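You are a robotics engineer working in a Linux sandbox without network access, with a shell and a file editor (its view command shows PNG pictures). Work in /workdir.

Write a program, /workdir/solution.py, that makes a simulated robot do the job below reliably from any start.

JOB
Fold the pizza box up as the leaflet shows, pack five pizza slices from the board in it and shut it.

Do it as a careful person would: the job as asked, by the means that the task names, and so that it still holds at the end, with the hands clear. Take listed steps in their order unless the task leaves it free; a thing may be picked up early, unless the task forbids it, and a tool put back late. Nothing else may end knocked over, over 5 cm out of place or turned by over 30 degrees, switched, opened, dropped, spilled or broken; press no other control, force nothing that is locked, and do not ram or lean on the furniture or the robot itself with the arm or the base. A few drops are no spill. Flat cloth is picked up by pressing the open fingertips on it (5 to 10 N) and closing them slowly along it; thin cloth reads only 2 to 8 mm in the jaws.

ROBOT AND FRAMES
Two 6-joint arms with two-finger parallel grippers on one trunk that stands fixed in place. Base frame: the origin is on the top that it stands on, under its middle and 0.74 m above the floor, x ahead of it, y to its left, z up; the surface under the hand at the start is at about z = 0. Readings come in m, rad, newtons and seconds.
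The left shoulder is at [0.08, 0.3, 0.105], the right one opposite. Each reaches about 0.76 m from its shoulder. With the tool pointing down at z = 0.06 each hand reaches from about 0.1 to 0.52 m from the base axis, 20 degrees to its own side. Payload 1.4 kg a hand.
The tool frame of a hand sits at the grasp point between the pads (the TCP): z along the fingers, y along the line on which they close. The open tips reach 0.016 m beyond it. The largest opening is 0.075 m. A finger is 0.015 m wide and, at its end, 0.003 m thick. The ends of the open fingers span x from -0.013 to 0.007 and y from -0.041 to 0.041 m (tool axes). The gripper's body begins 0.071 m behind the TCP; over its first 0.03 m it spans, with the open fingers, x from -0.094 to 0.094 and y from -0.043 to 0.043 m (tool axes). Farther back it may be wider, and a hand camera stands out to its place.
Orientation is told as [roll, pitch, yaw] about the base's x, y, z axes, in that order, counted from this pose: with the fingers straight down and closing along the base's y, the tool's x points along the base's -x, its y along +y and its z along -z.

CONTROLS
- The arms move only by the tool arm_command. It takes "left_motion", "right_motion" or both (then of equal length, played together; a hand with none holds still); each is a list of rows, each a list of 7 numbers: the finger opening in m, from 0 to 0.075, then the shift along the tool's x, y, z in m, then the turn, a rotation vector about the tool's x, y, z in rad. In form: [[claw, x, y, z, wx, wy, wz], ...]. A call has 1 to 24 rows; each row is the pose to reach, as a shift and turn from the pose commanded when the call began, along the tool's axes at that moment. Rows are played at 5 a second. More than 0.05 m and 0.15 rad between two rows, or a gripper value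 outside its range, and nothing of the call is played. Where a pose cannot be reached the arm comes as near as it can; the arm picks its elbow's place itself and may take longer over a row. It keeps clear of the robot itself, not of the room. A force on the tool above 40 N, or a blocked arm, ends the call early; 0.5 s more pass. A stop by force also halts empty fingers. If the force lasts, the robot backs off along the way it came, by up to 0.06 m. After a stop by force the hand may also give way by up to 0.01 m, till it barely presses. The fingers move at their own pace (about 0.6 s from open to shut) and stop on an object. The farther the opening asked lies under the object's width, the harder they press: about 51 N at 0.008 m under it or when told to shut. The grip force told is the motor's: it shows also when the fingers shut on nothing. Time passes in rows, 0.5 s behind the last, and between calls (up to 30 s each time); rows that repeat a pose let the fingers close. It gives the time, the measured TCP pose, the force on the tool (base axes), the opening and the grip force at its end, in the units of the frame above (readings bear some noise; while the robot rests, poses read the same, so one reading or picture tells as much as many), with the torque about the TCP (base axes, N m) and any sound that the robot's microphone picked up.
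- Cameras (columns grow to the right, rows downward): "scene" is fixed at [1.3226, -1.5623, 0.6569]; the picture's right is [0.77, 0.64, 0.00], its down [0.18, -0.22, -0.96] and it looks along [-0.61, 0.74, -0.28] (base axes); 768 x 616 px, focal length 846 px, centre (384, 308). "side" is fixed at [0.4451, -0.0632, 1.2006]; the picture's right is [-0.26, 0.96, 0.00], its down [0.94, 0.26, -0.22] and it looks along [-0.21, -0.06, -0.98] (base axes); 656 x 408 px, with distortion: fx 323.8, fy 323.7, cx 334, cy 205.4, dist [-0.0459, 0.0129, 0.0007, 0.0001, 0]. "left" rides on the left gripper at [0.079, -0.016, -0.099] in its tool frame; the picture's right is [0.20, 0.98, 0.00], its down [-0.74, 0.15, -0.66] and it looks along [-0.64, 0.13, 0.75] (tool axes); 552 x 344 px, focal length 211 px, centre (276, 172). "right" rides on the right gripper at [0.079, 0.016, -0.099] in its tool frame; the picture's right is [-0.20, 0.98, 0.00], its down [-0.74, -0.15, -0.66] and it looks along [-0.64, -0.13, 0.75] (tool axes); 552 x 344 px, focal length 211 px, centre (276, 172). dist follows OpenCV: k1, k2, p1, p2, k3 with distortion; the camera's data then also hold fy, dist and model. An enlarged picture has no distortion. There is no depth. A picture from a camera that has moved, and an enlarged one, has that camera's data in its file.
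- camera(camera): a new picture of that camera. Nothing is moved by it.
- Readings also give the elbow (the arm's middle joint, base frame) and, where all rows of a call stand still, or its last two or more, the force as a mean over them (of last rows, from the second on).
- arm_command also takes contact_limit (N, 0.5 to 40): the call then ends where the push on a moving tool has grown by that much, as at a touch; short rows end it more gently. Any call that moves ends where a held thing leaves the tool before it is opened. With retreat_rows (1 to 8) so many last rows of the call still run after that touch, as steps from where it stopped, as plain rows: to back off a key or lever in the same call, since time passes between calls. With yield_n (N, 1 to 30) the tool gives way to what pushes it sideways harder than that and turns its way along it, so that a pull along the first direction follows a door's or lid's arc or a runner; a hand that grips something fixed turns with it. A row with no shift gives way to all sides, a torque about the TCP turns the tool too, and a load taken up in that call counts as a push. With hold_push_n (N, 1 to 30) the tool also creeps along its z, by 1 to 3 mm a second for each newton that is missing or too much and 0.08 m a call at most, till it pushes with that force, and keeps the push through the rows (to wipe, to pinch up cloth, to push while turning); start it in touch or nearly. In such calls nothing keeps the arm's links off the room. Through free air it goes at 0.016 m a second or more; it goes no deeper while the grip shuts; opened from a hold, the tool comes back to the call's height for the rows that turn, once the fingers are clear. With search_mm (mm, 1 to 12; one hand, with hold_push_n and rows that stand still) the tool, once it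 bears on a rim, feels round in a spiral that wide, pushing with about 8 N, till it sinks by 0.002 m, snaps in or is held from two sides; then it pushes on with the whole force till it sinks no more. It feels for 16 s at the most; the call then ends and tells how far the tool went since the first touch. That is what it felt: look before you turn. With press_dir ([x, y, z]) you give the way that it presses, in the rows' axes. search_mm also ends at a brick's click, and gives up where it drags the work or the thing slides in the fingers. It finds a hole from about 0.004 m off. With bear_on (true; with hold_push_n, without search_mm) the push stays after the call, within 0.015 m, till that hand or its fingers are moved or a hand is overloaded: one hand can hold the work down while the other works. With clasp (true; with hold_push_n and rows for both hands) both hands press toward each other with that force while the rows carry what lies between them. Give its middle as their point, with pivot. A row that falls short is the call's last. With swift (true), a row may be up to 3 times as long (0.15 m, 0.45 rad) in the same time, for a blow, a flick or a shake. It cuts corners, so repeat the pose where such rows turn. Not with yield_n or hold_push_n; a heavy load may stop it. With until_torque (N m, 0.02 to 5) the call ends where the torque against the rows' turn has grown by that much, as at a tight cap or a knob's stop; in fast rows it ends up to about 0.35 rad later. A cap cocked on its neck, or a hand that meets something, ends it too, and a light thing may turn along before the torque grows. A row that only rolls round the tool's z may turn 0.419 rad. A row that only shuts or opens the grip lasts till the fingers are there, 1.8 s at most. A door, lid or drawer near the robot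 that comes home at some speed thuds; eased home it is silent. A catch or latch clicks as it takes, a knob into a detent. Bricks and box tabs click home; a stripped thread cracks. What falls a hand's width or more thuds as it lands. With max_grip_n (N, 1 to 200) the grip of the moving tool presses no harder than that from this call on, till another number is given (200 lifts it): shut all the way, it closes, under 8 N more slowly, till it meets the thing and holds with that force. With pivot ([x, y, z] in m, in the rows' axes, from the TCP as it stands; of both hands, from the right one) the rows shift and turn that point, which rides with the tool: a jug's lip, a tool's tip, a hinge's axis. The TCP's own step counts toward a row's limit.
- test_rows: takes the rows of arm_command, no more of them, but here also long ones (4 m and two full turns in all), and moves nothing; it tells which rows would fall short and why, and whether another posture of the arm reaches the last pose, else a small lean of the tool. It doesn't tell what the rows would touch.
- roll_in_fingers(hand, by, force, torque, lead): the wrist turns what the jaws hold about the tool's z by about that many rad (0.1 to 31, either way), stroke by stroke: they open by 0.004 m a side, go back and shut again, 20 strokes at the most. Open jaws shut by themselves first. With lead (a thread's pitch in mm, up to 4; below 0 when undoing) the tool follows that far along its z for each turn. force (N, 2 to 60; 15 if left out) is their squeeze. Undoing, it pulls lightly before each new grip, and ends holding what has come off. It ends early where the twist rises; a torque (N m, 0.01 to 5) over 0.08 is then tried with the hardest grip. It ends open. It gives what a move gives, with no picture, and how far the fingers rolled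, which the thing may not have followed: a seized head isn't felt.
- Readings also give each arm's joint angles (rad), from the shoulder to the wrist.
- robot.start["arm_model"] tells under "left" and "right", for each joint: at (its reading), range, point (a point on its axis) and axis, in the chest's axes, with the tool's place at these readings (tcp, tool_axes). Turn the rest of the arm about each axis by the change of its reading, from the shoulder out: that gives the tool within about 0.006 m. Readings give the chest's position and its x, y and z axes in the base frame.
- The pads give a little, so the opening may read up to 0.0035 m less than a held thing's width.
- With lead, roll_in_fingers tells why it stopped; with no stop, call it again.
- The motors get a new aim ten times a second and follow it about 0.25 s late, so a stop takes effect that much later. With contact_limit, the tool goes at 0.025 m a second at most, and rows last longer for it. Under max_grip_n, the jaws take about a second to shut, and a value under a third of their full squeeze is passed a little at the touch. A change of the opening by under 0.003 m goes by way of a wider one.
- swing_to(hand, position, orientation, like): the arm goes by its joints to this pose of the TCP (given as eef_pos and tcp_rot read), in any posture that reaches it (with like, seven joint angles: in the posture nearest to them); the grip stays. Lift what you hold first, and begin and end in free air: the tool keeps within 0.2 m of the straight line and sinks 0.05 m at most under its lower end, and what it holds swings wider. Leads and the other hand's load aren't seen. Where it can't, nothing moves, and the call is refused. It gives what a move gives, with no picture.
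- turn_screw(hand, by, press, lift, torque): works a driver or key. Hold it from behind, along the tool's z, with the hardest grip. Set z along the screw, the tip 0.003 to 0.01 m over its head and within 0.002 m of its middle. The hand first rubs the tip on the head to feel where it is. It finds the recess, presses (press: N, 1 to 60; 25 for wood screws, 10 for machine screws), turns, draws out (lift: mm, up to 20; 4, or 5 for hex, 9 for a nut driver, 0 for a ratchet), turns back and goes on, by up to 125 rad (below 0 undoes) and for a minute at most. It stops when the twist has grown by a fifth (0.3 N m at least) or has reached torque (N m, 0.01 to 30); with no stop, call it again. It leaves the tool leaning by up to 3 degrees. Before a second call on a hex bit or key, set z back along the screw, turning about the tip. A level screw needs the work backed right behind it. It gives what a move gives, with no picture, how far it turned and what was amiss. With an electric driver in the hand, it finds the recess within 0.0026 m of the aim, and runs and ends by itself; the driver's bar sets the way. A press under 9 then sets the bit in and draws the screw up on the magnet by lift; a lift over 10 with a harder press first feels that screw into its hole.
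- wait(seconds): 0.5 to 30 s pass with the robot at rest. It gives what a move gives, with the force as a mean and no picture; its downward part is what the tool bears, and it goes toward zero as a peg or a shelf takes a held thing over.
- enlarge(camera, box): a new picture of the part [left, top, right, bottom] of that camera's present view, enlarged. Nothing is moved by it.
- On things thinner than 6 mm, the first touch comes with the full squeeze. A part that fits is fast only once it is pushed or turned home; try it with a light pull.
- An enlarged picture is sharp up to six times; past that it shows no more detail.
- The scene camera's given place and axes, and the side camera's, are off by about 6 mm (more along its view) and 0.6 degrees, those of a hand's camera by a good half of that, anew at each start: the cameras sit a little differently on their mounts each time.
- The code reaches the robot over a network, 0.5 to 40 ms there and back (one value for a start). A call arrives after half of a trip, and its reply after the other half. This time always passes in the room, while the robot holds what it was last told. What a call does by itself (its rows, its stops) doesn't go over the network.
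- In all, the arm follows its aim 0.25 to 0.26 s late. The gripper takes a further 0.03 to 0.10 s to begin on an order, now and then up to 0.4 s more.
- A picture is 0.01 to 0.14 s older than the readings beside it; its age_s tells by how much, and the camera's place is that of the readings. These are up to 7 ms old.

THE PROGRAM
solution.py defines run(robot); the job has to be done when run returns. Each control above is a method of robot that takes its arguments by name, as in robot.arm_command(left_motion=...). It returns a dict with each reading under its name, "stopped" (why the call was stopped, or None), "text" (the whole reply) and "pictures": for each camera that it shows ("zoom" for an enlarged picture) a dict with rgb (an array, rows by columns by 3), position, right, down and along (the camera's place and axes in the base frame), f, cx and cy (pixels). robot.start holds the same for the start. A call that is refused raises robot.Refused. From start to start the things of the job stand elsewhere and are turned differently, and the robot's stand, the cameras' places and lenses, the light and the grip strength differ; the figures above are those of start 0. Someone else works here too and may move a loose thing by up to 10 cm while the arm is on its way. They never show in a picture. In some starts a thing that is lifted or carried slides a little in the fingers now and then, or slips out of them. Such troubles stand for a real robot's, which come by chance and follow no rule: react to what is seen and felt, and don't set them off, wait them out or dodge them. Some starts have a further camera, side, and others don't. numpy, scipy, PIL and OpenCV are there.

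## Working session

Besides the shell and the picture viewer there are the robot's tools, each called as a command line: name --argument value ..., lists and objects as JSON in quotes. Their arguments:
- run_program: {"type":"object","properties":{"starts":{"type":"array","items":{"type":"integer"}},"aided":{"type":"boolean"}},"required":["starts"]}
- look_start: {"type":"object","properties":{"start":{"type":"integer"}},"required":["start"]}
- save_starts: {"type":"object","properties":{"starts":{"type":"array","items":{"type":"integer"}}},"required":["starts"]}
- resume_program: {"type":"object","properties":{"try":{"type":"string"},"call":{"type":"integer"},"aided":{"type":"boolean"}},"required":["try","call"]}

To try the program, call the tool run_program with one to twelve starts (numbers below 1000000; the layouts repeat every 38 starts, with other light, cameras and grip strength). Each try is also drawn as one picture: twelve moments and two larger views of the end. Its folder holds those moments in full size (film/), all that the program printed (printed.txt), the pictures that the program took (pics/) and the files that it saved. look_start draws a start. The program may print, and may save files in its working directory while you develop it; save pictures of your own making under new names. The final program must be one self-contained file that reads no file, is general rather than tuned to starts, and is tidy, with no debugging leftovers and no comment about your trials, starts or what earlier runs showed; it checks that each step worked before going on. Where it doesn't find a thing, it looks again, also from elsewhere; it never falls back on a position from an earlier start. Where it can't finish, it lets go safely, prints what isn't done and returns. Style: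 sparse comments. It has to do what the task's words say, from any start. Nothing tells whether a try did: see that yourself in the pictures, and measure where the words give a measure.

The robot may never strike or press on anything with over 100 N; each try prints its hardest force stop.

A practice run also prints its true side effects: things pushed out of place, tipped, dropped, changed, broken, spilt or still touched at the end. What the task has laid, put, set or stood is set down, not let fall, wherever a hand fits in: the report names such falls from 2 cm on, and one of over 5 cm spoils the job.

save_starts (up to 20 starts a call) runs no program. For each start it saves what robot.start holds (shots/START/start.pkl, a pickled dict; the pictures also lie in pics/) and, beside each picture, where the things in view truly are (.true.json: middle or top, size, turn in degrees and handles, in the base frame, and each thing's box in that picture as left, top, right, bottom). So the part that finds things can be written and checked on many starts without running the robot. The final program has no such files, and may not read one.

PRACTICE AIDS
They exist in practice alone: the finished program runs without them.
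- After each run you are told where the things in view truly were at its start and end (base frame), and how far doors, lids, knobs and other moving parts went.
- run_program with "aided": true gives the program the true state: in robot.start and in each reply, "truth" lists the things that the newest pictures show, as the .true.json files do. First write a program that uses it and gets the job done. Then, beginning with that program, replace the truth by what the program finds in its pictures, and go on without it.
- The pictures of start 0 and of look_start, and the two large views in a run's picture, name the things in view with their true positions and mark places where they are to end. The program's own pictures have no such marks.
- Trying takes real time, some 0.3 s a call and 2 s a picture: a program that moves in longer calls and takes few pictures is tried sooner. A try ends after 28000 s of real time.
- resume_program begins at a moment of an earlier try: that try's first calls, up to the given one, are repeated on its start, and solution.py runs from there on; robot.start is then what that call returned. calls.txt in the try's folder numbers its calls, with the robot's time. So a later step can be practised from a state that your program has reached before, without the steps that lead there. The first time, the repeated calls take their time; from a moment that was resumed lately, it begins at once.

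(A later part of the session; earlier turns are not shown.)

```bash
cd /workdir && ls && wc -l src/*.py && cat build.sh && cat fk.sh
```

```text
__pycache__
base.py
brief.py
build.sh
e1.txt
e2.txt
ed.py
f0.txt
f1.txt
f10.txt
f11.txt
f12.txt
f13.txt
f14.txt
f15.txt
f16.txt
f17.txt
f18.txt
f19.txt
f2.txt
f3.txt
f4.txt
f5.txt
f6.txt
f7.txt
f8.txt
f9.txt
fail0.pkl
fail10.pkl
fail10a.pkl
fail12.pkl
fail13.pkl
fail13a.pkl
fail15.pkl
fail17.pkl
fail18.pkl
fail19.pkl
fail2.pkl
fail2a.pkl
fail3.pkl
fail4.pkl
fail8.pkl
fail8a.pkl
fail9.pkl
fake.py
fit_a.pkl
fk.sh
fs.sh
last.sh
log.txt
mont.py
old
pick.py
pics
plot.py
prof.pkl
rec.py
runs
seg.sh
shots
solution.py
src
start0
t_a.py
t_arms.py
t_body.py
t_calls.py
t_d.py
t_e.py
t_e1.py
t_err.py
t_fit0.py
t_fit1.py
t_fs.py
t_fs2.py
t_fs3.py
t_g0.py
t_g1.py
t_grip.py
t_h.py
t_k.py
t_kin.py
t_l.py
t_l2.py
t_l3.py
t_l4.py
t_lid.py
t_lk.py
t_lock.py
t_map.py
t_map2.py
t_meet.py
t_o.py
t_path.py
t_pinch.py
t_plate.py
t_pry.py
t_r2.py
t_rect.py
t_s0.py
t_s1.py
t_s2.py
t_sh.py
t_state.py
t_stop.py
t_tab.py
t_tab2.py
t_tab3.py
t_top.py
tables.pkl
vis.py
    31 src/body.py
   112 src/card.py
    10 src/dbg.py
   227 src/dev.py
    19 src/e17.py
     6 src/e18.py
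    11 src/e19.py
    30 src/e20.py
    63 src/e21.py
    85 src/geom.py
   100 src/jobs.py
    96 src/kin.py
   368 src/ops.py
   275 src/packer.py
   452 src/plan.py
   156 src/rig.py
   237 src/sight.py
    35 src/site.py
   105 src/space.py
   396 src/world.py
  2814 total
#!/bin/bash
cd /workdir; : > solution.py; for f in geom kin card body world space rig ops site plan jobs sight packer "$@"; do cat src/$f.py >> solution.py; done; python3 -m py_compile solution.py
#!/bin/bash
for n in "$@"; do OMP_NUM_THREADS=1 timeout 900 python3 fake.py $n > f$n.txt 2>&1; done
```

```bash
cd /workdir && cat src/packer.py
```

```text
EYE, GAZE = vec(0.079, 0, -0.099), vec(-0.31, 0, 0.95)
SIGHTS = [(roll, turn(Y, -rad(lean)) @ turn(X, rad(side)) @ turn(Z, rad(roll)) @ DOWN)
          for roll in range(-100, 101, 25) for lean in (-15, 0, 12, 24, 36) for side in (-20, 0, 20)]


SURVEYS = [((0.4, 0.5, 50), (0.42, 0.24, 0), (0.3, 0.05, -75)), ((0.15, 0.6, 75), (0.58, 0.35, 0), (0.5, 0.0, -50), (0.15, 0.12, -100))]
PORTIONS = len(BERTHS)
ATTEMPTS = {'pry': 18, 'press': 8, 'flatten': 3, 'crack': 8, 'tuck': 4, 'raise': 8, 'lock': 8, 'shut': 8, 'drag': 40}


class Stuck(Exception):
    """The work can't go on."""


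class Watcher(Hands):
    """Keeps track of the box and the pizza with the cameras."""

    def peer(self, hand, target, distance, roll=0, tilt=20):
        """Takes the hand's camera to where it sees the target past the fingers, and gives its picture, or None."""
        w, chain = self.world, self.world.chain[hand]
        facing = turn(Z, math.atan2(*(target[:2] - chain.base)[::-1]))
        options = [(abs(r - roll) / 60 + abs(deg(math.acos(-(R @ GAZE)[2])) - tilt) / 40 + 3 * (k - 1),
                    pose(target - facing @ R @ (k * distance * GAZE + EYE), facing @ R)) for r, R in SIGHTS for k in (1, 1.25, 1.5)]
        cost, Ts = (np.array(a) for a in zip(*options))
        q, room = w.reach(hand, Ts)
        things = Space([TABLE_SLAB] + card_slabs(w.box(), w.folds()) + self.site.slabs(), POST_BALLS)
        for i in [i for i in np.argsort(cost) if room[i] > 0.15][:40]:
            balls = arm_balls(chain, q[i], OPEN)
            free = things.clearance(balls)
            if free.min() > 0.003 and free[:len(HAND_BALLS)].min() > 0.03:
                try:
                    self.make_room(other(hand), balls)
                    if self.route(hand, Step(Ts[i], OPEN)):
                        self.travel(hand, Step(Ts[i], OPEN))
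                        return self.view(hand)
                except Snag:
                    return self.recover()

    def nearest(self, point):
        return sorted(HANDS, key=lambda hand: abs(np.linalg.norm(self.world.chain[hand].base - point[:2]) - 0.3))

    def glances(self, target, distance, hands):
        """Pictures of a spot from one place after another."""
        for hand, roll, farther in ((0, 0, 1), (0, 60, 1.2), (1, 0, 1.2), (0, -60, 1), (1, -50, 1.4)):
            view = self.peer(hands[hand], target, distance * farther, roll * (1 if hands[hand] == 'left' else -1), 15)
            if view:
                yield view

    def fixed_views(self, around, half):
        return [self.view(camera, around, half) for camera in self.fixed]

    def survey(self, spots):
        views = self.fixed_views((0.3, 0.22, 0), 0.45) + self.fixed_views((0.3, -0.22, 0), 0.45)
        for hand, s in zip(HANDS, (1, -1)):
            views += [self.peer(hand, vec(x, s * y, 0), 0.38, s * roll, 30) for x, y, roll in spots]
        return [view for view in views if view]

    def get_bearings(self):
        """Finds the blank, learns the errors of arms and cameras on it, and finds the pizza and the table."""
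        w, views = self.world, [View(camera, picture, self.now) for camera, picture in self.robot.start['pictures'].items()]
        before = w.state()
        for spots in SURVEYS:
            views += self.survey(spots)
            if find_blank(w, views):
                break
            w.restore(before)
        else:
            raise Stuck('the box was not found')
        self.find_pizza(views)
        spots = apply(w.box(), [(u, v, 0) for u in (-0.13, 0.08) for v in (-0.09, 0.09)])
        for hand in self.nearest(w.x)[::-1]:
            order = np.argsort(np.abs(np.linalg.norm(spots[:, :2] - w.chain[hand].base, axis=1) - 0.3))
            for spot, roll, tilt in zip(spots[order[[0, 1, 0, 2]]], (0, 75, -75, 0), (20, 25, 25, 42)):
                view = self.peer(hand, spot, 0.21, roll, tilt)
                settle(w, [view] if view else [])
        self.find_pizza()
        self.site.table, self.site.half = find_table(w, views, self.site.board)
        self.look(None, [w.folds()], [])

    def pizza_views(self):
        middle = self.site.board[:3, 3]
        if np.linalg.norm(middle) < 2:
            for k, view in enumerate(self.glances(middle, 0.32, self.nearest(middle))):
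                yield [view] + self.fixed_views(middle, 0.4) * (k == 1)
        for spots in SURVEYS:
            yield self.survey(spots)

    def find_pizza(self, views=()):
        """Looks the board over, and then farther afield, till all slices that aren't packed are found."""
        site, seen, sightings = self.site, [], []
        for batch in itertools.chain([views] * bool(views), self.pizza_views()):
            seen += batch
            sightings += [(worth * (0.6 if view.camera == 'scene' else 1), T, view) for view in batch
                          for worth, T in find_slices(self.world, view, vec(0.3, 0), 0.8, BOARD[2])]
            places = [T[:3, 3] for _, T in distinct([s[:2] for s in sightings])]
            if places or np.linalg.norm(site.board[:3, 3]) < 2:
                near = site.board[:3, 3] if np.linalg.norm(site.board[:3, 3]) < 2 else np.median(places, 0)
                site.board = find_board(self.world, seen, near)
            found = [s for worth, T, view in sightings for s in ([(worth, T)] if outside(site.board, BOARD, T[:3, 3]) < 0 else
                                                                 find_slices(self.world, view, T[:3, 3], 0.07, 0.002))]
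            site.slices = [T for _, T in distinct(found) if self.berth_of(T) not in range(self.packed)]
            if len(site.slices) + self.packed >= PORTIONS:
                break
        if not site.slices:
            raise Stuck('no more pizza was found')
        site.slices = site.slices[:PORTIONS - self.packed]

    def berth_of(self, T):
        """The number of the place in the box that this slice lies in, if any."""
        T = inv(self.world.box()) @ T
        off = np.abs(np.array(BERTHS)[:, 1] - T[1, 3])
        if off.min() < 0.023 and abs(T[0, 3]) < 0.03 and abs(T[0, 1]) > 0.85:
            return off.argmin()

    def slices_in_box(self, view):
        box = self.world.box()
        return [s for s in find_slices(self.world, view, box[:3, 3], 0.17, THICK) if outside(box, vec(0.079, 0.126), s[1][:3, 3]) < 0]

    def check_packed(self, hand):
        """Counts the slice just laid, unless it is seen to lie astray."""
        found, target = [], apply(self.world.box(), (0, BERTHS[self.packed][1] * 0.7, 0.02))
        for view in itertools.chain([self.view(hand)], itertools.islice(self.glances(target, 0.22, (hand, other(hand))), 2)):
            found = distinct(found + self.slices_in_box(view))
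            berths = [self.berth_of(T) for _, T in found]
            if self.packed in berths:
                break
        else:
            if any(berth not in range(self.packed) and self.picks(T) for berth, (_, T) in zip(berths, found)):
                raise Snag('the slice lies astray')
        self.packed += 1

    def check_slice(self, hand, piece):
        found = [T for _, T in find_slices(self.world, self.view(hand), piece[:3, 3], 0.1, piece[2, 3])
                 if gap(T, piece)[0] < 0.026 and abs(T[:3, 1] @ piece[:3, 1]) > 0.95]
        if not found:
            raise Snag('the slice is not where it was')
        return found[0] @ flat_pose(0, 0, math.pi * (found[0][:3, 1] @ piece[:3, 1] < 0))

    def check_box(self, hand):
        w, views = self.world, [self.view(hand)]
        before = w.box()
        if best_of(w, views, [(0, 0.003, NAMES)])[1] < 25:
            views += self.fixed_views(before[:3, 3] + 0.03 * Z, 0.3)
            if not best_of(w, views, [(0, 0.003, NAMES)])[0]:
                raise Snag('the box is not where it was')
        if gap(before, w.box())[0] > 0.015:
            raise Snag('the box has moved')
        return w.box()

    def look(self, hand, likely, doubtful):
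        """Brings the estimate of the box up to date, with more pictures till the doubtful folds are sure."""
        w = self.world
        for name, angle in w.folds().items():
            if not (name in LOCKED and locked(w.folds())):
                w.assume(w.index(name), angle, 0.06 if name in ('back', 'lid') and locked(w.folds()) else 0.03 * (abs(angle) > 0.02))

        def middle(names):
            frames = w.frames()
            return np.mean([apply(frames[NAMES.index(name)], (*PANELS[name]['outline'].mean(0), 0)) for name in names], 0)

        views = [self.view(hand)] * bool(hand) + self.fixed_views(middle(['base', 'back', *doubtful[:1]]), 0.3) if hand else []
        target = middle(['base', *doubtful[:1] * 2])
        hands = (hand, other(hand)) if hand else self.nearest(target)
        before, more = w.state(), self.glances(target, 0.22, hands)
        for attempt in range(5):
            sure = study(w, views[-5:], likely, doubtful, attempt > 0) if views else None
            if sure is not None and (attempt >= 3 or all(s > 0.85 for names, s in sure.items() if set(names) & set(doubtful))):
                return
            views += itertools.islice(more, 1)
            if sure is None and attempt == 1:
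                views += self.fixed_views(target, 0.45)
            w.restore(before)
        raise Stuck('the box was lost from sight')

    def recover(self):
        """Puts back a slice that is still held, opens both hands and backs them off the work."""
        if self.carrying and self.width(self.carrying) > 0.025:
            with contextlib.suppress(Snag):
                self.put_back()
        for hand in sorted(HANDS, key=lambda h: h == self.holding):
            T, jaw = self.tool(hand), min(OPEN, self.width(hand) + 0.02)
            if self.space(hand).clearance(self.balls(hand))[:FINGERS].min() < 0.012:
                self.rebase(hand, jaw)
                with contextlib.suppress(Snag):
                    self.move(hand, Step(T, jaw), Step(T, jaw), Step(shifted(T, -0.035 * T[:3, 2] + 0.025 * Z), jaw), max_grip_n=200)
        self.holding = self.carrying = None


class Packer(Watcher):
    """Decides what is to do next, does it, and looks at what came of it."""

    def __init__(self, robot):
        super().__init__(robot)
        self.attempts, self.setbacks = collections.Counter(), collections.Counter()
        self.pick_lists, self.stocked = {}, False

    def angles(self):
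        return {name: deg(angle) for name, angle in self.world.folds().items()}

    def spent(self, job):
        return self.attempts[job.name] >= ATTEMPTS.get(job.name[0], 8)

    def jobs(self):
        for piece in self.site.slices:
            key = (len(self.site.slices), piece.tobytes())
            if key not in self.pick_lists or any(pick[1] is not piece for pick in self.pick_lists[key].values()):
                self.pick_lists[key] = self.picks(piece)
        picks = sorted((self.pick_lists[len(self.site.slices), piece.tobytes()] for piece in self.site.slices),
                       key=lambda picks: (not picks, all(pick[1][2, 3] > 0.006 for pick in picks.values())))
        jobs = coming_jobs(self.angles(), self.packed, picks)
        return [job for job in jobs if not (job.optional and self.spent(job))]

    def work(self):
        while jobs := self.jobs():
            if jobs[0].rank >= 6 and self.packed < PORTIONS and not (self.stocked and self.site.slices):
                self.let_go()
                self.find_pizza()
                self.stocked = True
                continue
            ready = [job for job in ready_jobs(jobs) if not self.spent(job)]
            if not ready or self.attempts['drag', 'box'] >= ATTEMPTS['drag']:
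                raise Stuck('the step "%s %s" did not succeed' % jobs[0].name)
            choice = self.choose([job for job in ready if self.setbacks[job.name] < 3])
            if choice:
                self.attempt(*choice)
            else:
                self.move_box(jobs, ready)

    def attempt(self, job, hand, *how):
        (verb, panel), before, snagged = job.name, self.world.folds(), False
        self.attempts[job.name] += 1
        try:
            self.perform(job, hand, *how)
            if job.picks:
                self.check_packed(hand)
        except Snag:
            snagged, self.stocked = True, False
            self.recover()
        doubtful = {'slice': [], 'lid': ['lid'] + ['flap'] * (verb == 'shut')}.get(panel, [panel])
        doubtful += ['side' + panel[-1]] * (kind(panel) in ('ear', 'heel')) + ['side+', 'ear+', 'side-', 'ear-'] * (verb == 'lock')
        if snagged or doubtful:
            self.look(hand, [before, self.world.folds(), {**before, **{name: rad(a) for name, a in job.after.items()}}], doubtful)
        chain = next((names for names in CHAINS if panel in names), ())
        gain = sum(self.world.fold(name) - before[name] for name in chain)
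        if (snagged if job.picks else gain < rad(3) or verb in ('lock', 'shut')):
            self.tries[job.name] += 1
            self.setbacks[job.name] += 1

    def move_box(self, jobs, ready):
        before, hand, shun = self.world.folds(), None, any(self.setbacks[job.name] >= 3 for job in ready)
        self.attempts['drag', 'box'] += 1
        self.setbacks.clear()
        try:
            hand = self.relocate(jobs, ready, shun)
        except Snag as snag:
            self.recover()
            if isinstance(snag, NoPlace) and not shun:
                for job in ready:
                    self.attempts[job.name] += 3
        self.look(hand, [before], [])


def run(robot):
    packer = Packer(robot)
    try:
        packer.get_bearings()
        packer.work()
        print('The box is folded, packed and shut.')
    except (Stuck, Snag) as reason:
        print(f'Not done: {reason}; {packer.packed} of {PORTIONS} slices are packed.')
    with contextlib.suppress(Snag):
        packer.let_go()
    packer.recover()
```

```bash
cd /workdir && cat src/plan.py
```

```text
CELL = 0.015
PRESSES = [(turn(Y, -rad(lean)) @ turn(X, rad(side)) @ turn(Z, rad(roll)) @ DOWN, math.hypot(lean, side) / 60 + abs(roll) / 500)
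           for lean, side in ((0, 0), (12, 0), (24, 0), (34, 0), (0, 25), (0, -25), (20, 25), (20, -25)) for roll in (0, 50, -50, 95, -95)]
AROUND = np.stack(np.meshgrid(*[np.arange(-0.9, 0.9, CELL)] * 2, indexing='ij'), -1)


def lookup(raster, corner, cell, xy):
    i = np.clip(np.round((xy - corner) / cell).astype(int), 0, np.array(raster.shape) - 1)
    return raster[i[..., 0], i[..., 1]]


def stand_map(chain, paths):
    """For each place of an arm's foot in the box's frame: how far it is inside the region whence one of the paths is in reach."""
    feet = AROUND.reshape(-1, 2)
    good = np.zeros(len(feet), bool)
    for Ts in paths:
        left = np.nonzero(~good & (np.linalg.norm(feet - Ts[0, :2, 3], axis=1) < 0.7))[0]
        for T in Ts[np.unique(np.linspace(0, len(Ts) - 1, 12).astype(int))]:
            d = T[:2, 3] - feet[left]
            ahead = np.zeros((len(left), 4, 4))
            c, s = (d / (np.linalg.norm(d, axis=1, keepdims=True) + 1e-9)).T[..., None]
            ahead[:, 0], ahead[:, 1], ahead[:, 2] = c * T[0] + s * T[1], c * T[1] - s * T[0], T[2]
            ahead[:, :2, 3] = chain.base + np.outer(np.linalg.norm(d, axis=1), (1, 0))
            left = left[chain.joints(ahead)[1] > 0.1]
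        good[left] = True
    good = good.reshape(AROUND.shape[:2])
    return (ndimage.distance_transform_edt(good) - 0.5) * CELL


class NoPlace(Snag):
    """The box can't be taken to where the next job could be done."""


class Job:
    """One step of the work: the ways to do it, the panels that the hand is meant to touch, and how the box is held."""

    def __init__(self, name, rank, angles, after, make, busy=(), hold=None, picks=None, optional=False):
        self.name, self.rank, self.angles, self.after = name, rank, dict(angles), after
        self.make, self.busy, self.hold, self.picks, self.optional = make, busy, hold, picks, optional
        self.on_wall = hold in ('side', 'stop')
        self.folds = {n: rad(a) for n, a in angles.items()}

    def grips(self):
        if self.hold == 'stop':
            return stops()
        return wall_grips(self.angles, (0, 12, -12, 24, -24, 35, -35), True)

    def ways(self):
        card = Space(card_slabs(np.eye(4), self.folds, [*self.busy, *lying(self.folds)]))
        ways = []
        for way in self.make():
            free = card.clearance(hand_balls(way.Ts, way.spans)).min()
            way.cost += 100 * max(0, 0.008 - free)
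            if free > -0.002 and way.cost < np.inf:
                ways.append(way)
        return ways


def wall_grips(angles, leans=(0,), sides_only=False):
    """Pinches from above on the walls that stand: pose at rest, pose upright, and cost."""
    out, places = [], (0, 0.012, -0.015, -0.03) if sides_only else PLACES['side']
    folds = {name: rad(a) for name, a in angles.items()}
    for name, places in (('side+', places), ('side-', places), ('front', () if sides_only else (0, -0.07, 0.07))):
        if angles[name] > (85 if name == 'front' else 40):
            along = PANELS[name]['axis']
            across = np.cross(Z, along)
            pinched = ['front', 'rim', 'inner', 'ear+', 'ear-'] if name == 'front' else [name]
            others = Space(card_slabs(np.eye(4), folds, pinched + lying(folds)))
            upright, height = (88, 0.022) if sides_only else (90, 0.027)
            for s, flip, lean in itertools.product(places, (1, -1), leans):
                foot = PANELS[name]['point'] + s * np.abs(along) - 0.003 * across * (name == 'front')
                R = turn(along, rad(upright - 90)) @ turn(across, rad(lean)) @ axes(-Z, flip * across)
                Ts = np.array([tip_pose(foot + turn(along, rad(a)) @ across * height, R) for a in (angles[name], upright)])
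                free = others.clearance(hand_balls(Ts, 0.045)).min()
                if free > 0.005:
                    out.append((*Ts, abs(lean) / 40 + abs(s) + 50 * max(0, 0.012 - free)))
    return out


def stops():
    """Shut fingers that lean against the front wall: pose near it, pose at it, and cost."""
    out = []
    for s, flip, tilt, lean in itertools.product((0, 0.025, -0.025, 0.05, -0.05), (1, -1), (38, 50), (0, 15, -15, 30, -30)):
        T = tip_pose(vec(STOP[0], s, STOP[1]), turn(Y, rad(tilt)) @ turn(X, rad(lean)) @ axes(-Z, flip * X))
        out.append((shifted(T, 0.012 * X), T, abs(lean) / 60 + 6 * abs(s) + (tilt - 38) / 60))
    return out


class Hands(Rig):
    """Chooses hands and postures for the jobs, and keeps the arms clear of things and of each other."""

    def __init__(self, robot):
        super().__init__(robot)
        self.site = Site(np.eye(4), vec(1, 1), flat_pose(9, 9, 0), [])
        self.holding, self.picked, self.packed, self.shunned = None, None, 0, []
        self.maps = {}
        self.tries = collections.Counter()
        self.strains, self.balks, self.jams = (collections.Counter() for _ in range(3))
        self.dice = np.random.default_rng(0)

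    def space(self, hand):
        w, arm = self.world, self.balls(other(hand)) + (0, 0, 0, 0.012)
        return Space([TABLE_SLAB] + card_slabs(w.box(), w.folds()) + self.site.slabs(), np.vstack([POST_BALLS, arm]))

    def route(self, hand, step, load=None):
        jaw = max(step.span, self.width(hand))
        return free_path(self.world.chain[hand], self.space(hand), self.posture(hand), self.posture(hand, step.T), jaw, load)

    def travel(self, hand, step, load=None):
        chain = self.world.chain[hand]
        if hand == self.holding:
            self.let_go()
        if not self.synced[hand]:
            self.swing(hand, self.aim[hand].T)
        route = self.route(hand, step, load)
        if route is None:
            raise Snag('no free path')
        steps = [Step(T, step.jaw) for T in chain.forward(joint_path(route, 0.13))[1:]]
        self.move(hand, *steps, pace=0.045 if load is None else 0.03, rest=1, **({} if load is not None else {'max_grip_n': 200}))

    def sweep(self, hand, job, way, box):
        """The balls of the arm along this way and the room that it has, if it is in reach and clear of things."""
        wary = min(2, self.balks[job.name])
        q, room = self.world.reach(hand, box @ way.Ts)
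        if room.min() > 0.05 + 0.04 * wary and (self.site.support(apply(box, way.ground)) > 0.008).all():
            balls = arm_balls(self.world.chain[hand], q, way.spans)
            if (Space(self.site.slabs()).clearance(balls).min() > 0.003 and Space(balls=POST_BALLS).clearance(balls).min() > 0.018 + 0.012 * wary
                    and Space(self.site.slabs(), POST_BALLS).clearance(carried(box, way.sweep)).min(initial=1) > 0.002):
                return balls, room.min()

    def holds(self, hand, job, box):
        """The poses in which this hand could hold the box: approach, hold and cost."""
        if job.on_wall:
            return [(box @ rest, box @ up, cost) for rest, up, cost in job.grips]
        out = []
        for spot in job.hold:
            p = apply(box, (*spot, THICK))
            d = p[:2] - self.world.chain[hand].base
            if self.site.support(p) > 0.015 and np.linalg.norm(d) < 0.62:
                facing = turn(Z, math.atan2(d[1], d[0]))
                for R, cost in PRESSES:
                    T = tip_pose(p, facing @ R)
                    out.append((T, T, cost + 0.3 * (abs(spot[0]) > 0.079)))
        return out

    def find_hold(self, hand, job, box, balls, sweep):
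        """The best hold for this hand that keeps out of the way of the other one and the card: cost, approach and hold."""
        avoid, card = Space(balls=balls), Space(balls=carried(box, sweep))
        if self.holding == hand and not job.on_wall and self.aim[hand].wrench.any() and box is self.here:
            spot = apply(inv(box) @ self.aim[hand].T, (0, 0, TIP))[:2]
            if (np.linalg.norm(np.array(job.hold) - spot, axis=1).min() < 0.02
                    and min(space.clearance(self.balls(hand)).min() for space in (avoid, card)) > 0.015):
                return -0.5, None, None
        holds = self.holds(hand, job, box)
        if not holds:
            return None
        near, Ts, cost = (np.array(a) for a in zip(*holds))
        shifts = [box[:3, :3] @ vec(x - STOP[0], 0, z - STOP[1]) for x, z in STEER[1::4]] if job.hold == 'stop' else [0.045 * Z]
        q, room = self.world.reach(hand, Ts)
        ok = np.nonzero((room > 0.1) & np.all([self.world.reach(hand, pose(d) @ Ts)[1] > 0.05 for d in shifts], 0))[0]
        if not len(ok):
            return None
        arm = arm_balls(self.world.chain[hand], q[ok], 0.0)
        free = Space(card_slabs(box, job.folds, lying(job.folds)) + self.site.slabs()).clearance(arm)[:, FINGERS * job.on_wall:].min(1)
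        free = np.min([free, card.clearance(arm).min(1), Space(balls=POST_BALLS).clearance(arm).min(1) - 0.015], 0)
        apart = np.min([avoid.clearance(arm)] + [avoid.clearance(arm + (*d, 0)) + 0.004 for d in shifts], (0, 2))
        cost = cost[ok] + 40 * np.maximum(0, 0.02 - free) + 30 * np.maximum(0, 0.035 - apart) + 100 * (np.minimum(free, apart) < 0.005)
        i = np.argmin(cost)
        return (cost[i], near[ok[i]], Ts[ok[i]]) if cost[i] < 50 else None

    def choose(self, jobs, box=None):
        """The best job, hand, way and hold with the box at this place, or None."""
        self.here = self.world.box()
        box = self.here if box is None else box
        options = [(way.cost + 4 * max(0, 0.25 - found[1]) + 0.3 * (hand == self.holding) + self.tries[job.name] * self.dice.uniform(0, 0.8),
                    job, hand, way, found[0])
                   for job in jobs for way in job.ways for hand in way.hands for found in [self.sweep(hand, job, way, box)] if found]
        best = None
        for cost, job, hand, way, balls in sorted(options, key=lambda o: o[0])[:20]:
            if best and cost - 0.5 > best[0]:
                break
            hold = self.find_hold(other(hand), job, box, balls, way.sweep) if job.hold else (0, None, None)
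            if hold and (not best or cost + hold[0] < best[0]):
                best = (cost + hold[0], job, hand, way, balls, hold[1:])
        return best and best[1:]

    def let_go(self):
        if self.holding:
            hand, self.holding = self.holding, None
            T, jaw = self.aim[hand].T, 0.035 * (self.width(hand) > 0.0008)
            self.move(hand, *[Step(T, jaw)] * 3, Step(shifted(T, 0.045 * Z), jaw))

    def make_room(self, hand, balls):
        """Takes this hand out of the way of the balls, if it is in it."""
        avoid, chain = Space(balls=balls), self.world.chain[hand]
        if avoid.clearance(self.balls(hand)).min() > 0.03:
            return
        outward = 1 if hand == 'left' else -1
        Ts = np.array([pose(np.r_[chain.base, 0.135] + r * turn(Z, a)[:, 0], turn(Z, a) @ DOWN)
                       for a in outward * np.radians([-40, -20, 0, 20, 40, 60]) for r in (0.2, 0.28, 0.35)])
        q = chain.joints(Ts)[0]
        parked = arm_balls(chain, q, 0.03)
        free = np.minimum(avoid.clearance(parked), self.space(hand).clearance(parked) + 0.02).min(1)
        for best in np.argsort(0.005 * np.abs(q - self.posture(hand)).sum(1) - np.minimum(free, 0.06))[:5]:
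            if self.route(hand, Step(Ts[best], self.aim[hand].jaw)):
                return self.travel(hand, Step(Ts[best], self.aim[hand].jaw))

    def take_hold(self, hand, near, T, how, first=True):
        jaw = 0.045 if how == 'side' else 0.0
        above = Step(shifted(near, 0.04 * Z), jaw)
        if first:
            self.make_room(other(hand), arm_balls(self.world.chain[hand], self.world.reach(hand, [above.T, T])[0], jaw))
        self.travel(hand, above)
        self.holding = hand
        if how == 'side':
            self.move(hand, Step(near, jaw), Step(T, 0), rest=5, max_grip_n=40)
            if self.width(hand) < 0.0008:
                raise Snag('no wall in the fingers')
        elif how == 'stop':
            self.move(hand, Step(near, 0), Step(T, 0), pace=0.015, rest=1)
        else:
            self.feel(hand, Step(T, 0), (0, 0, TIP), THICK, 15)

    def picks(self, piece):
        """For each hand and pitch of the tool, the best way to pick this slice: cost, slice and tool pose."""
        box = self.world.box()
        slabs = [TABLE_SLAB] + [slab for slab in self.site.slabs() if slab[0] is not piece]
        if piece[2, 3] < 0.006:
            slabs += card_slabs(box, self.world.folds()) + [(box @ flat_pose(0, v, math.pi / 2), SLICE * (-1, -1, 0), SLICE)
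                                                            for _, v in BERTHS[:self.packed]]
        others = Space(slabs, POST_BALLS)
        middle, out = vec(0, 0, 0.012), {}
        options = [(abs(tilt) / 10 + abs(yaw) / 15, pitch, piece @ about(middle, Y, rad(tilt)) @ about(middle, Z, rad(yaw)) @ slice_grip(pitch, flip))
                   for tilt in (0, 12, -12) for yaw in (0, 12, -12, 20, -20) for pitch in PITCHES for flip in (1, -1)]
        Ts = np.array([T for _, _, T in options])
        for hand in HANDS:
            q, room = self.world.reach(hand, Ts)
            room = np.minimum(room, self.world.reach(hand, pose(0.05 * Z) @ Ts)[1] + 0.03)
            for i in np.nonzero(room > 0.06)[0]:
                cost, pitch, T = options[i]
                cost += 4 * max(0, 0.25 - room[i])
                if cost < out.get((hand, pitch), [9])[0] and others.clearance(arm_balls(self.world.chain[hand], q[i], 0.064)).min() > 0.002:
                    out[hand, pitch] = (cost, piece, T)
        best = min([cost for cost, _, _ in out.values()], default=0)
        return {key: pick for key, pick in out.items() if pick[0] < best + 1.5}

    def fetch(self, hand, piece, T, pitch):
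        """Picks the slice up. Gives its shape in the tool's frame, as balls."""
        above = shifted(T, 0.05 * Z)
        self.make_room(other(hand), arm_balls(self.world.chain[hand], self.world.reach(hand, [above, T])[0], OPEN))
        self.travel(hand, Step(above, 0.066))
        T = self.check_slice(hand, piece) @ inv(piece) @ T
        above = shifted(T, 0.05 * Z)
        self.move(hand, Step(shifted(T, 0.02 * Z), 0.066), Step(T, 0.066), pace=0.012, rest=1)
        self.move(hand, Step(T, 0), rest=3, max_grip_n=OPT.get('bite', 6.5))
        if not 0.028 < self.width(hand) < 0.049:
            raise Snag('no slice in the fingers')
        centres = apply(inv(slice_grip(pitch, 1)), [(x, y, 0.01) for x in (-0.011, 0.011) for y in np.linspace(-0.043, 0.043, 5)])
        self.carrying, self.picked = hand, (T, np.insert(centres, 3, 0.012, 1))
        self.site.slices = [other_piece for other_piece in self.site.slices if other_piece is not piece]
        self.move(hand, Step(above, 0, span=0.042), pace=0.015)
        return self.picked[1]

    def put_back(self):
        hand, (T, load) = self.carrying, self.picked
        above, here = shifted(T, 0.05 * Z), self.tool(hand)
        self.move(hand, Step(shifted(here, max(0, 0.08 - here[2, 3]) * Z), 0, span=0.042), pace=0.015)
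        self.travel(hand, Step(above, 0, span=0.042), load)
        self.move(hand, Step(shifted(T, 0.003 * Z), 0), pace=0.012, rest=2)
        self.carrying = None
        self.move(hand, *[Step(shifted(T, 0.003 * Z), 0.06)] * 3, Step(above, 0.06), pace=0.015)

    def perform(self, job, hand, way, balls, hold):
        start, late = way.steps[0].placed(self.world.box()), job.hold and hold[0] is not None and self.jams[job.name] % 2
        if not job.hold or hold[0] is not None:
            self.let_go()
            if job.hold and not late:
                self.take_hold(other(hand), *hold, job.hold)
            else:
                self.make_room(other(hand), np.vstack([balls.reshape(-1, 4), carried(self.world.box(), way.sweep)]))
        load = self.fetch(hand, *job.picks[hand, way.pitch][1:], way.pitch) if job.picks else None
        self.jams[job.name] += 1
        self.travel(hand, start, load)
        if late:
            self.take_hold(other(hand), *hold, job.hold, False)
        self.jams[job.name] -= 1
        box, self.clicks = self.check_box(hand), 0
        for move in way.moves[1:]:
            if move.steps and move.steps[0].jaw > 0.04:
                self.carrying = None
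            try:
                self.play(hand, move, box, 0.88 ** min(2, self.strains[job.name]))
            except Snag as snag:
                self.strains[job.name] += 'force' in str(snag)
                self.balks[job.name] += 'reach' in str(snag)
                raise
            for name, angle in move.leaves.items():
                self.world.assume(self.world.index(name), rad(angle), 0.1)

    def play(self, hand, move, box, vigour):
        steps = [s.placed(box, vigour) for s in move.steps]
        if move.aside:
            T = inv(box) @ self.aim[other(hand)].T
            tip = apply(T, (0, 0, TIP))
            self.move(other(hand), *[Step(box @ shifted(T, vec(x, tip[1], z) - tip), 0) for x, z in move.aside], **move.options)
        elif move.feel is None:
            self.move(hand, *steps, **move.options)
            if move.pinches and self.width(hand) < 0.0008:
                raise Snag('no card in the fingers')
            for again in move.again:
                if not move.till(self.now, hand):
                    self.play(hand, again, box, vigour)
        else:
            height = apply(steps[0].T, move.feel)[2]
            box[2, 3] += self.feel(hand, steps[0], move.feel, THICK if height > 0.0025 else 0.0)

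    def margins(self, key, paths, places):
        """For each hand, how far the box could be off from each place (x, y, heading) with one of the paths in reach."""
        if key not in self.maps:
            self.maps[key] = stand_map(self.world.chain['left'], paths())
        return np.array([lookup(self.maps[key], AROUND[0, 0], CELL, seen_from(places, self.world.chain[h].base)) for h in HANDS])

    def job_margin(self, job, places):
        work = np.full((2, len(places)), -1.0)
        for pitch, hands in {way.pitch: way.hands for way in job.ways}.items():
            rows = [HANDS.index(hand) for hand in hands]
            margins = self.margins((job.name, pitch), lambda: [way.Ts for way in job.ways if way.pitch == pitch], places)
            work[rows] = np.maximum(work, margins)[rows]
        if job.on_wall:
            grips = lambda: [T[None] for _, T, cost in job.grips if cost < 0.7]
            work = np.minimum(work, self.margins(job.hold, grips, places)[::-1])
        elif job.hold:
            d = np.array([np.linalg.norm(seen_from(places, self.world.chain[h].base)[:, None] - job.hold, axis=2) for h in HANDS])
            work = np.minimum(work, np.minimum(0.55 - d, d - 0.17).max(2)[::-1])
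        ground = job.ways[0].ground[:, :2] if job.ways else []
        return np.min([work.max(0)] + [self.site.support(spread(places, p)) for p in ground], 0)

    def footing(self, places, folds, least=-1.0):
        """The room to spare that the box has at each place: to the table's edge, the board, the stand and the arms' feet."""
        points = np.vstack([apply(T, np.insert(MARK_XY[MARK_PANEL == i][::4], 2, 0, 1)) for i, T in enumerate(panel_frames(folds).values())])
        free = np.column_stack([self.site.support(places[:, :2]) - 0.08, np.ones((len(places), 3))])
        for p in points[np.argsort(-np.linalg.norm(points[:, :2], axis=1))]:
            rows = np.nonzero((free >= least).all(1))[0]
            free[rows, 1:] = np.minimum(free[rows, 1:], self.site.room(spread(places[rows], p[:2]), p[2]))
        return free

    def relocate(self, jobs, ready, shun=False):
        """Drags the box by one of its walls to where the most of the coming jobs can be done."""
        w = self.world
        x, y, heading = w.x[:3]
        grid = np.stack(np.meshgrid(x + 0.02 * np.arange(-int((x - 0.08) / 0.02), (0.6 - x) / 0.02),
                                    y + 0.02 * np.arange(-int((y + 0.6) / 0.02), (0.6 - y) / 0.02),
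                                    heading + np.radians(np.arange(0, 360, 10)), indexing='ij'), -1)
        places = grid.reshape(-1, 3)
        origin = np.argmin(np.abs(places - w.x[:3]).sum(1))
        least = np.minimum(0, self.footing(places[[origin]], w.folds())[0] - 0.003)
        free = self.footing(places, w.folds(), least)
        nodes = np.nonzero((free >= least).all(1))[0]
        places, free, origin = places[nodes], free[nodes], np.searchsorted(nodes, origin)
        grips = [g for g in wall_grips(ready[0].angles) if g[2] < 0.03]
        if not grips:
            raise NoPlace('no wall to drag the box by')
        usable = np.vstack([self.margins(up.round(2).tobytes(), lambda: [np.array([up, shifted(up, 0.045 * Z)])], places)
                            for _, up, _ in grips]) > 0
        effort, before = csgraph.dijkstra(drag_graph(grid.shape[:3], nodes, free, usable), directed=False, indices=origin, return_predecessors=True)
        margin = np.array([self.job_margin(job, places) for job in jobs])
        score, chain = np.zeros(len(places)), np.ones(len(places), bool)
        for rank in sorted({job.rank for job in jobs}):
            group = margin[[job.rank == rank for job in jobs]]
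            score += chain * ((group > 0.012) * (1 + 10 * np.minimum(group, 0.045))).sum(0)
            chain &= (group > 0.012).all(0)
        first = margin[[job in ready for job in jobs]].max(0)
        score += 30 * np.minimum(first, 0.03) + 25 * np.minimum(free, 0.025).sum(1) - effort[:len(places)] / 25
        self.shunned += [(ready[0].rank, w.x[:3].copy())] * shun
        for rank, place in self.shunned:
            off = np.hypot(np.linalg.norm(places[:, :2] - place[:2], axis=1), 0.15 * wrap(places[:, 2] - place[2]))
            score -= 6 * (rank == ready[0].rank) * np.exp(-(off / 0.07) ** 2)
        score[first <= 0] = -np.inf
        score[origin] = -np.inf
        for _ in range(30):
            goal = np.argmax(score)
            if score[goal] == -np.inf:
                break
            if self.choose(ready, flat_pose(*places[goal])):
                route = [goal]
                while route[-1] != origin:
                    route.append(before[route[-1]])
                layer, index = np.divmod(route[::-1], len(places))
                end = 1 + np.argmax(layer[1:] != layer[1])
                grip, hand = divmod(layer[1] - 1, 2)
                return self.drag(HANDS[hand], grips[grip], places[index[1:end]], free[index[1:end]])
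            score[np.linalg.norm((places - places[goal]) * (1, 1, 0.15), axis=1) < 0.03] = -np.inf
        raise NoPlace('no place for the box')

    def drag(self, hand, grip, places, free):
        near, up, _ = grip
        places = np.column_stack([places[:, :2], np.unwrap(places[:, 2])])

        def line(a, b):
            return np.linspace(a, b, 2 + int(np.linalg.norm((b - a) * (1, 1, 0.2)) / 0.02))

        route, i = [], 0
        while i < len(places) - 1:
            for j in range(len(places) - 1, i, -1):
                part = line(places[i], places[j])
                reach = self.world.reach(hand, [flat_pose(*p) @ up for p in part])[1]
                if reach.min() > 0.08 and (self.footing(part, self.world.folds()) >= np.minimum(0.01, free[i:j + 1].min(0)) - 0.003).all():
                    break
            route, i = route + [flat_pose(*p) for p in part[1:]], j
        self.let_go()
        Ts = [box @ up for box in route]
        self.make_room(other(hand), arm_balls(self.world.chain[hand], self.world.reach(hand, Ts)[0], 0.0))
        box = self.world.box()
        self.take_hold(hand, box @ near, box @ up, 'side')
        self.move(hand, *[Step(T, 0) for T in Ts], pace=0.02, twist=0.1, rest=1)
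        self.world.put_box(route[-1])
        self.let_go()
        return hand


def seen_from(places, point):
    d = (complex(*point) - (places[:, 0] + 1j * places[:, 1])) * np.exp(-1j * places[:, 2])
    return np.column_stack([d.real, d.imag])


def spread(places, point):
    d = complex(*point) * np.exp(1j * places[:, 2])
    return places[:, :2] + np.column_stack([d.real, d.imag])


def drag_graph(shape, nodes, free, usable):
    """Layer 0 holds the places with the box let go; each further layer the places with one grip on it."""
    n = len(nodes)
    number = np.full(shape, -1)
    number.ravel()[nodes] = np.arange(n)
    number = np.pad(np.pad(number, ((1, 1), (1, 1), (0, 0)), constant_values=-1), ((0, 0), (0, 0), (1, 1)), 'wrap')
    at = np.array(np.unravel_index(nodes, shape)) + 1
    toll = 1 + (60 * np.maximum(0, 0.012 - free) + 300 * np.maximum(0, -free)).sum(1)
    edges = []
    for layer, ok in enumerate(usable, 1):
        a = np.nonzero(ok)[0]
        edges.append((a, layer * n + a, np.full(len(a), 6.0)))
        for step in list(itertools.product((-1, 0, 1), repeat=3))[:13]:
            b = number[tuple(at[:, a] + np.array(step)[:, None])]
            both = (b >= 0) & ok[b]
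            edges.append((layer * n + a[both], layer * n + b[both], 0.25 * np.linalg.norm(step) * (toll[a[both]] + toll[b[both]])))
    a, b, cost = (np.concatenate(e) for e in zip(*edges))
    return sparse.csr_matrix((cost, (a, b)), shape=(n * (len(usable) + 1),) * 2)
```

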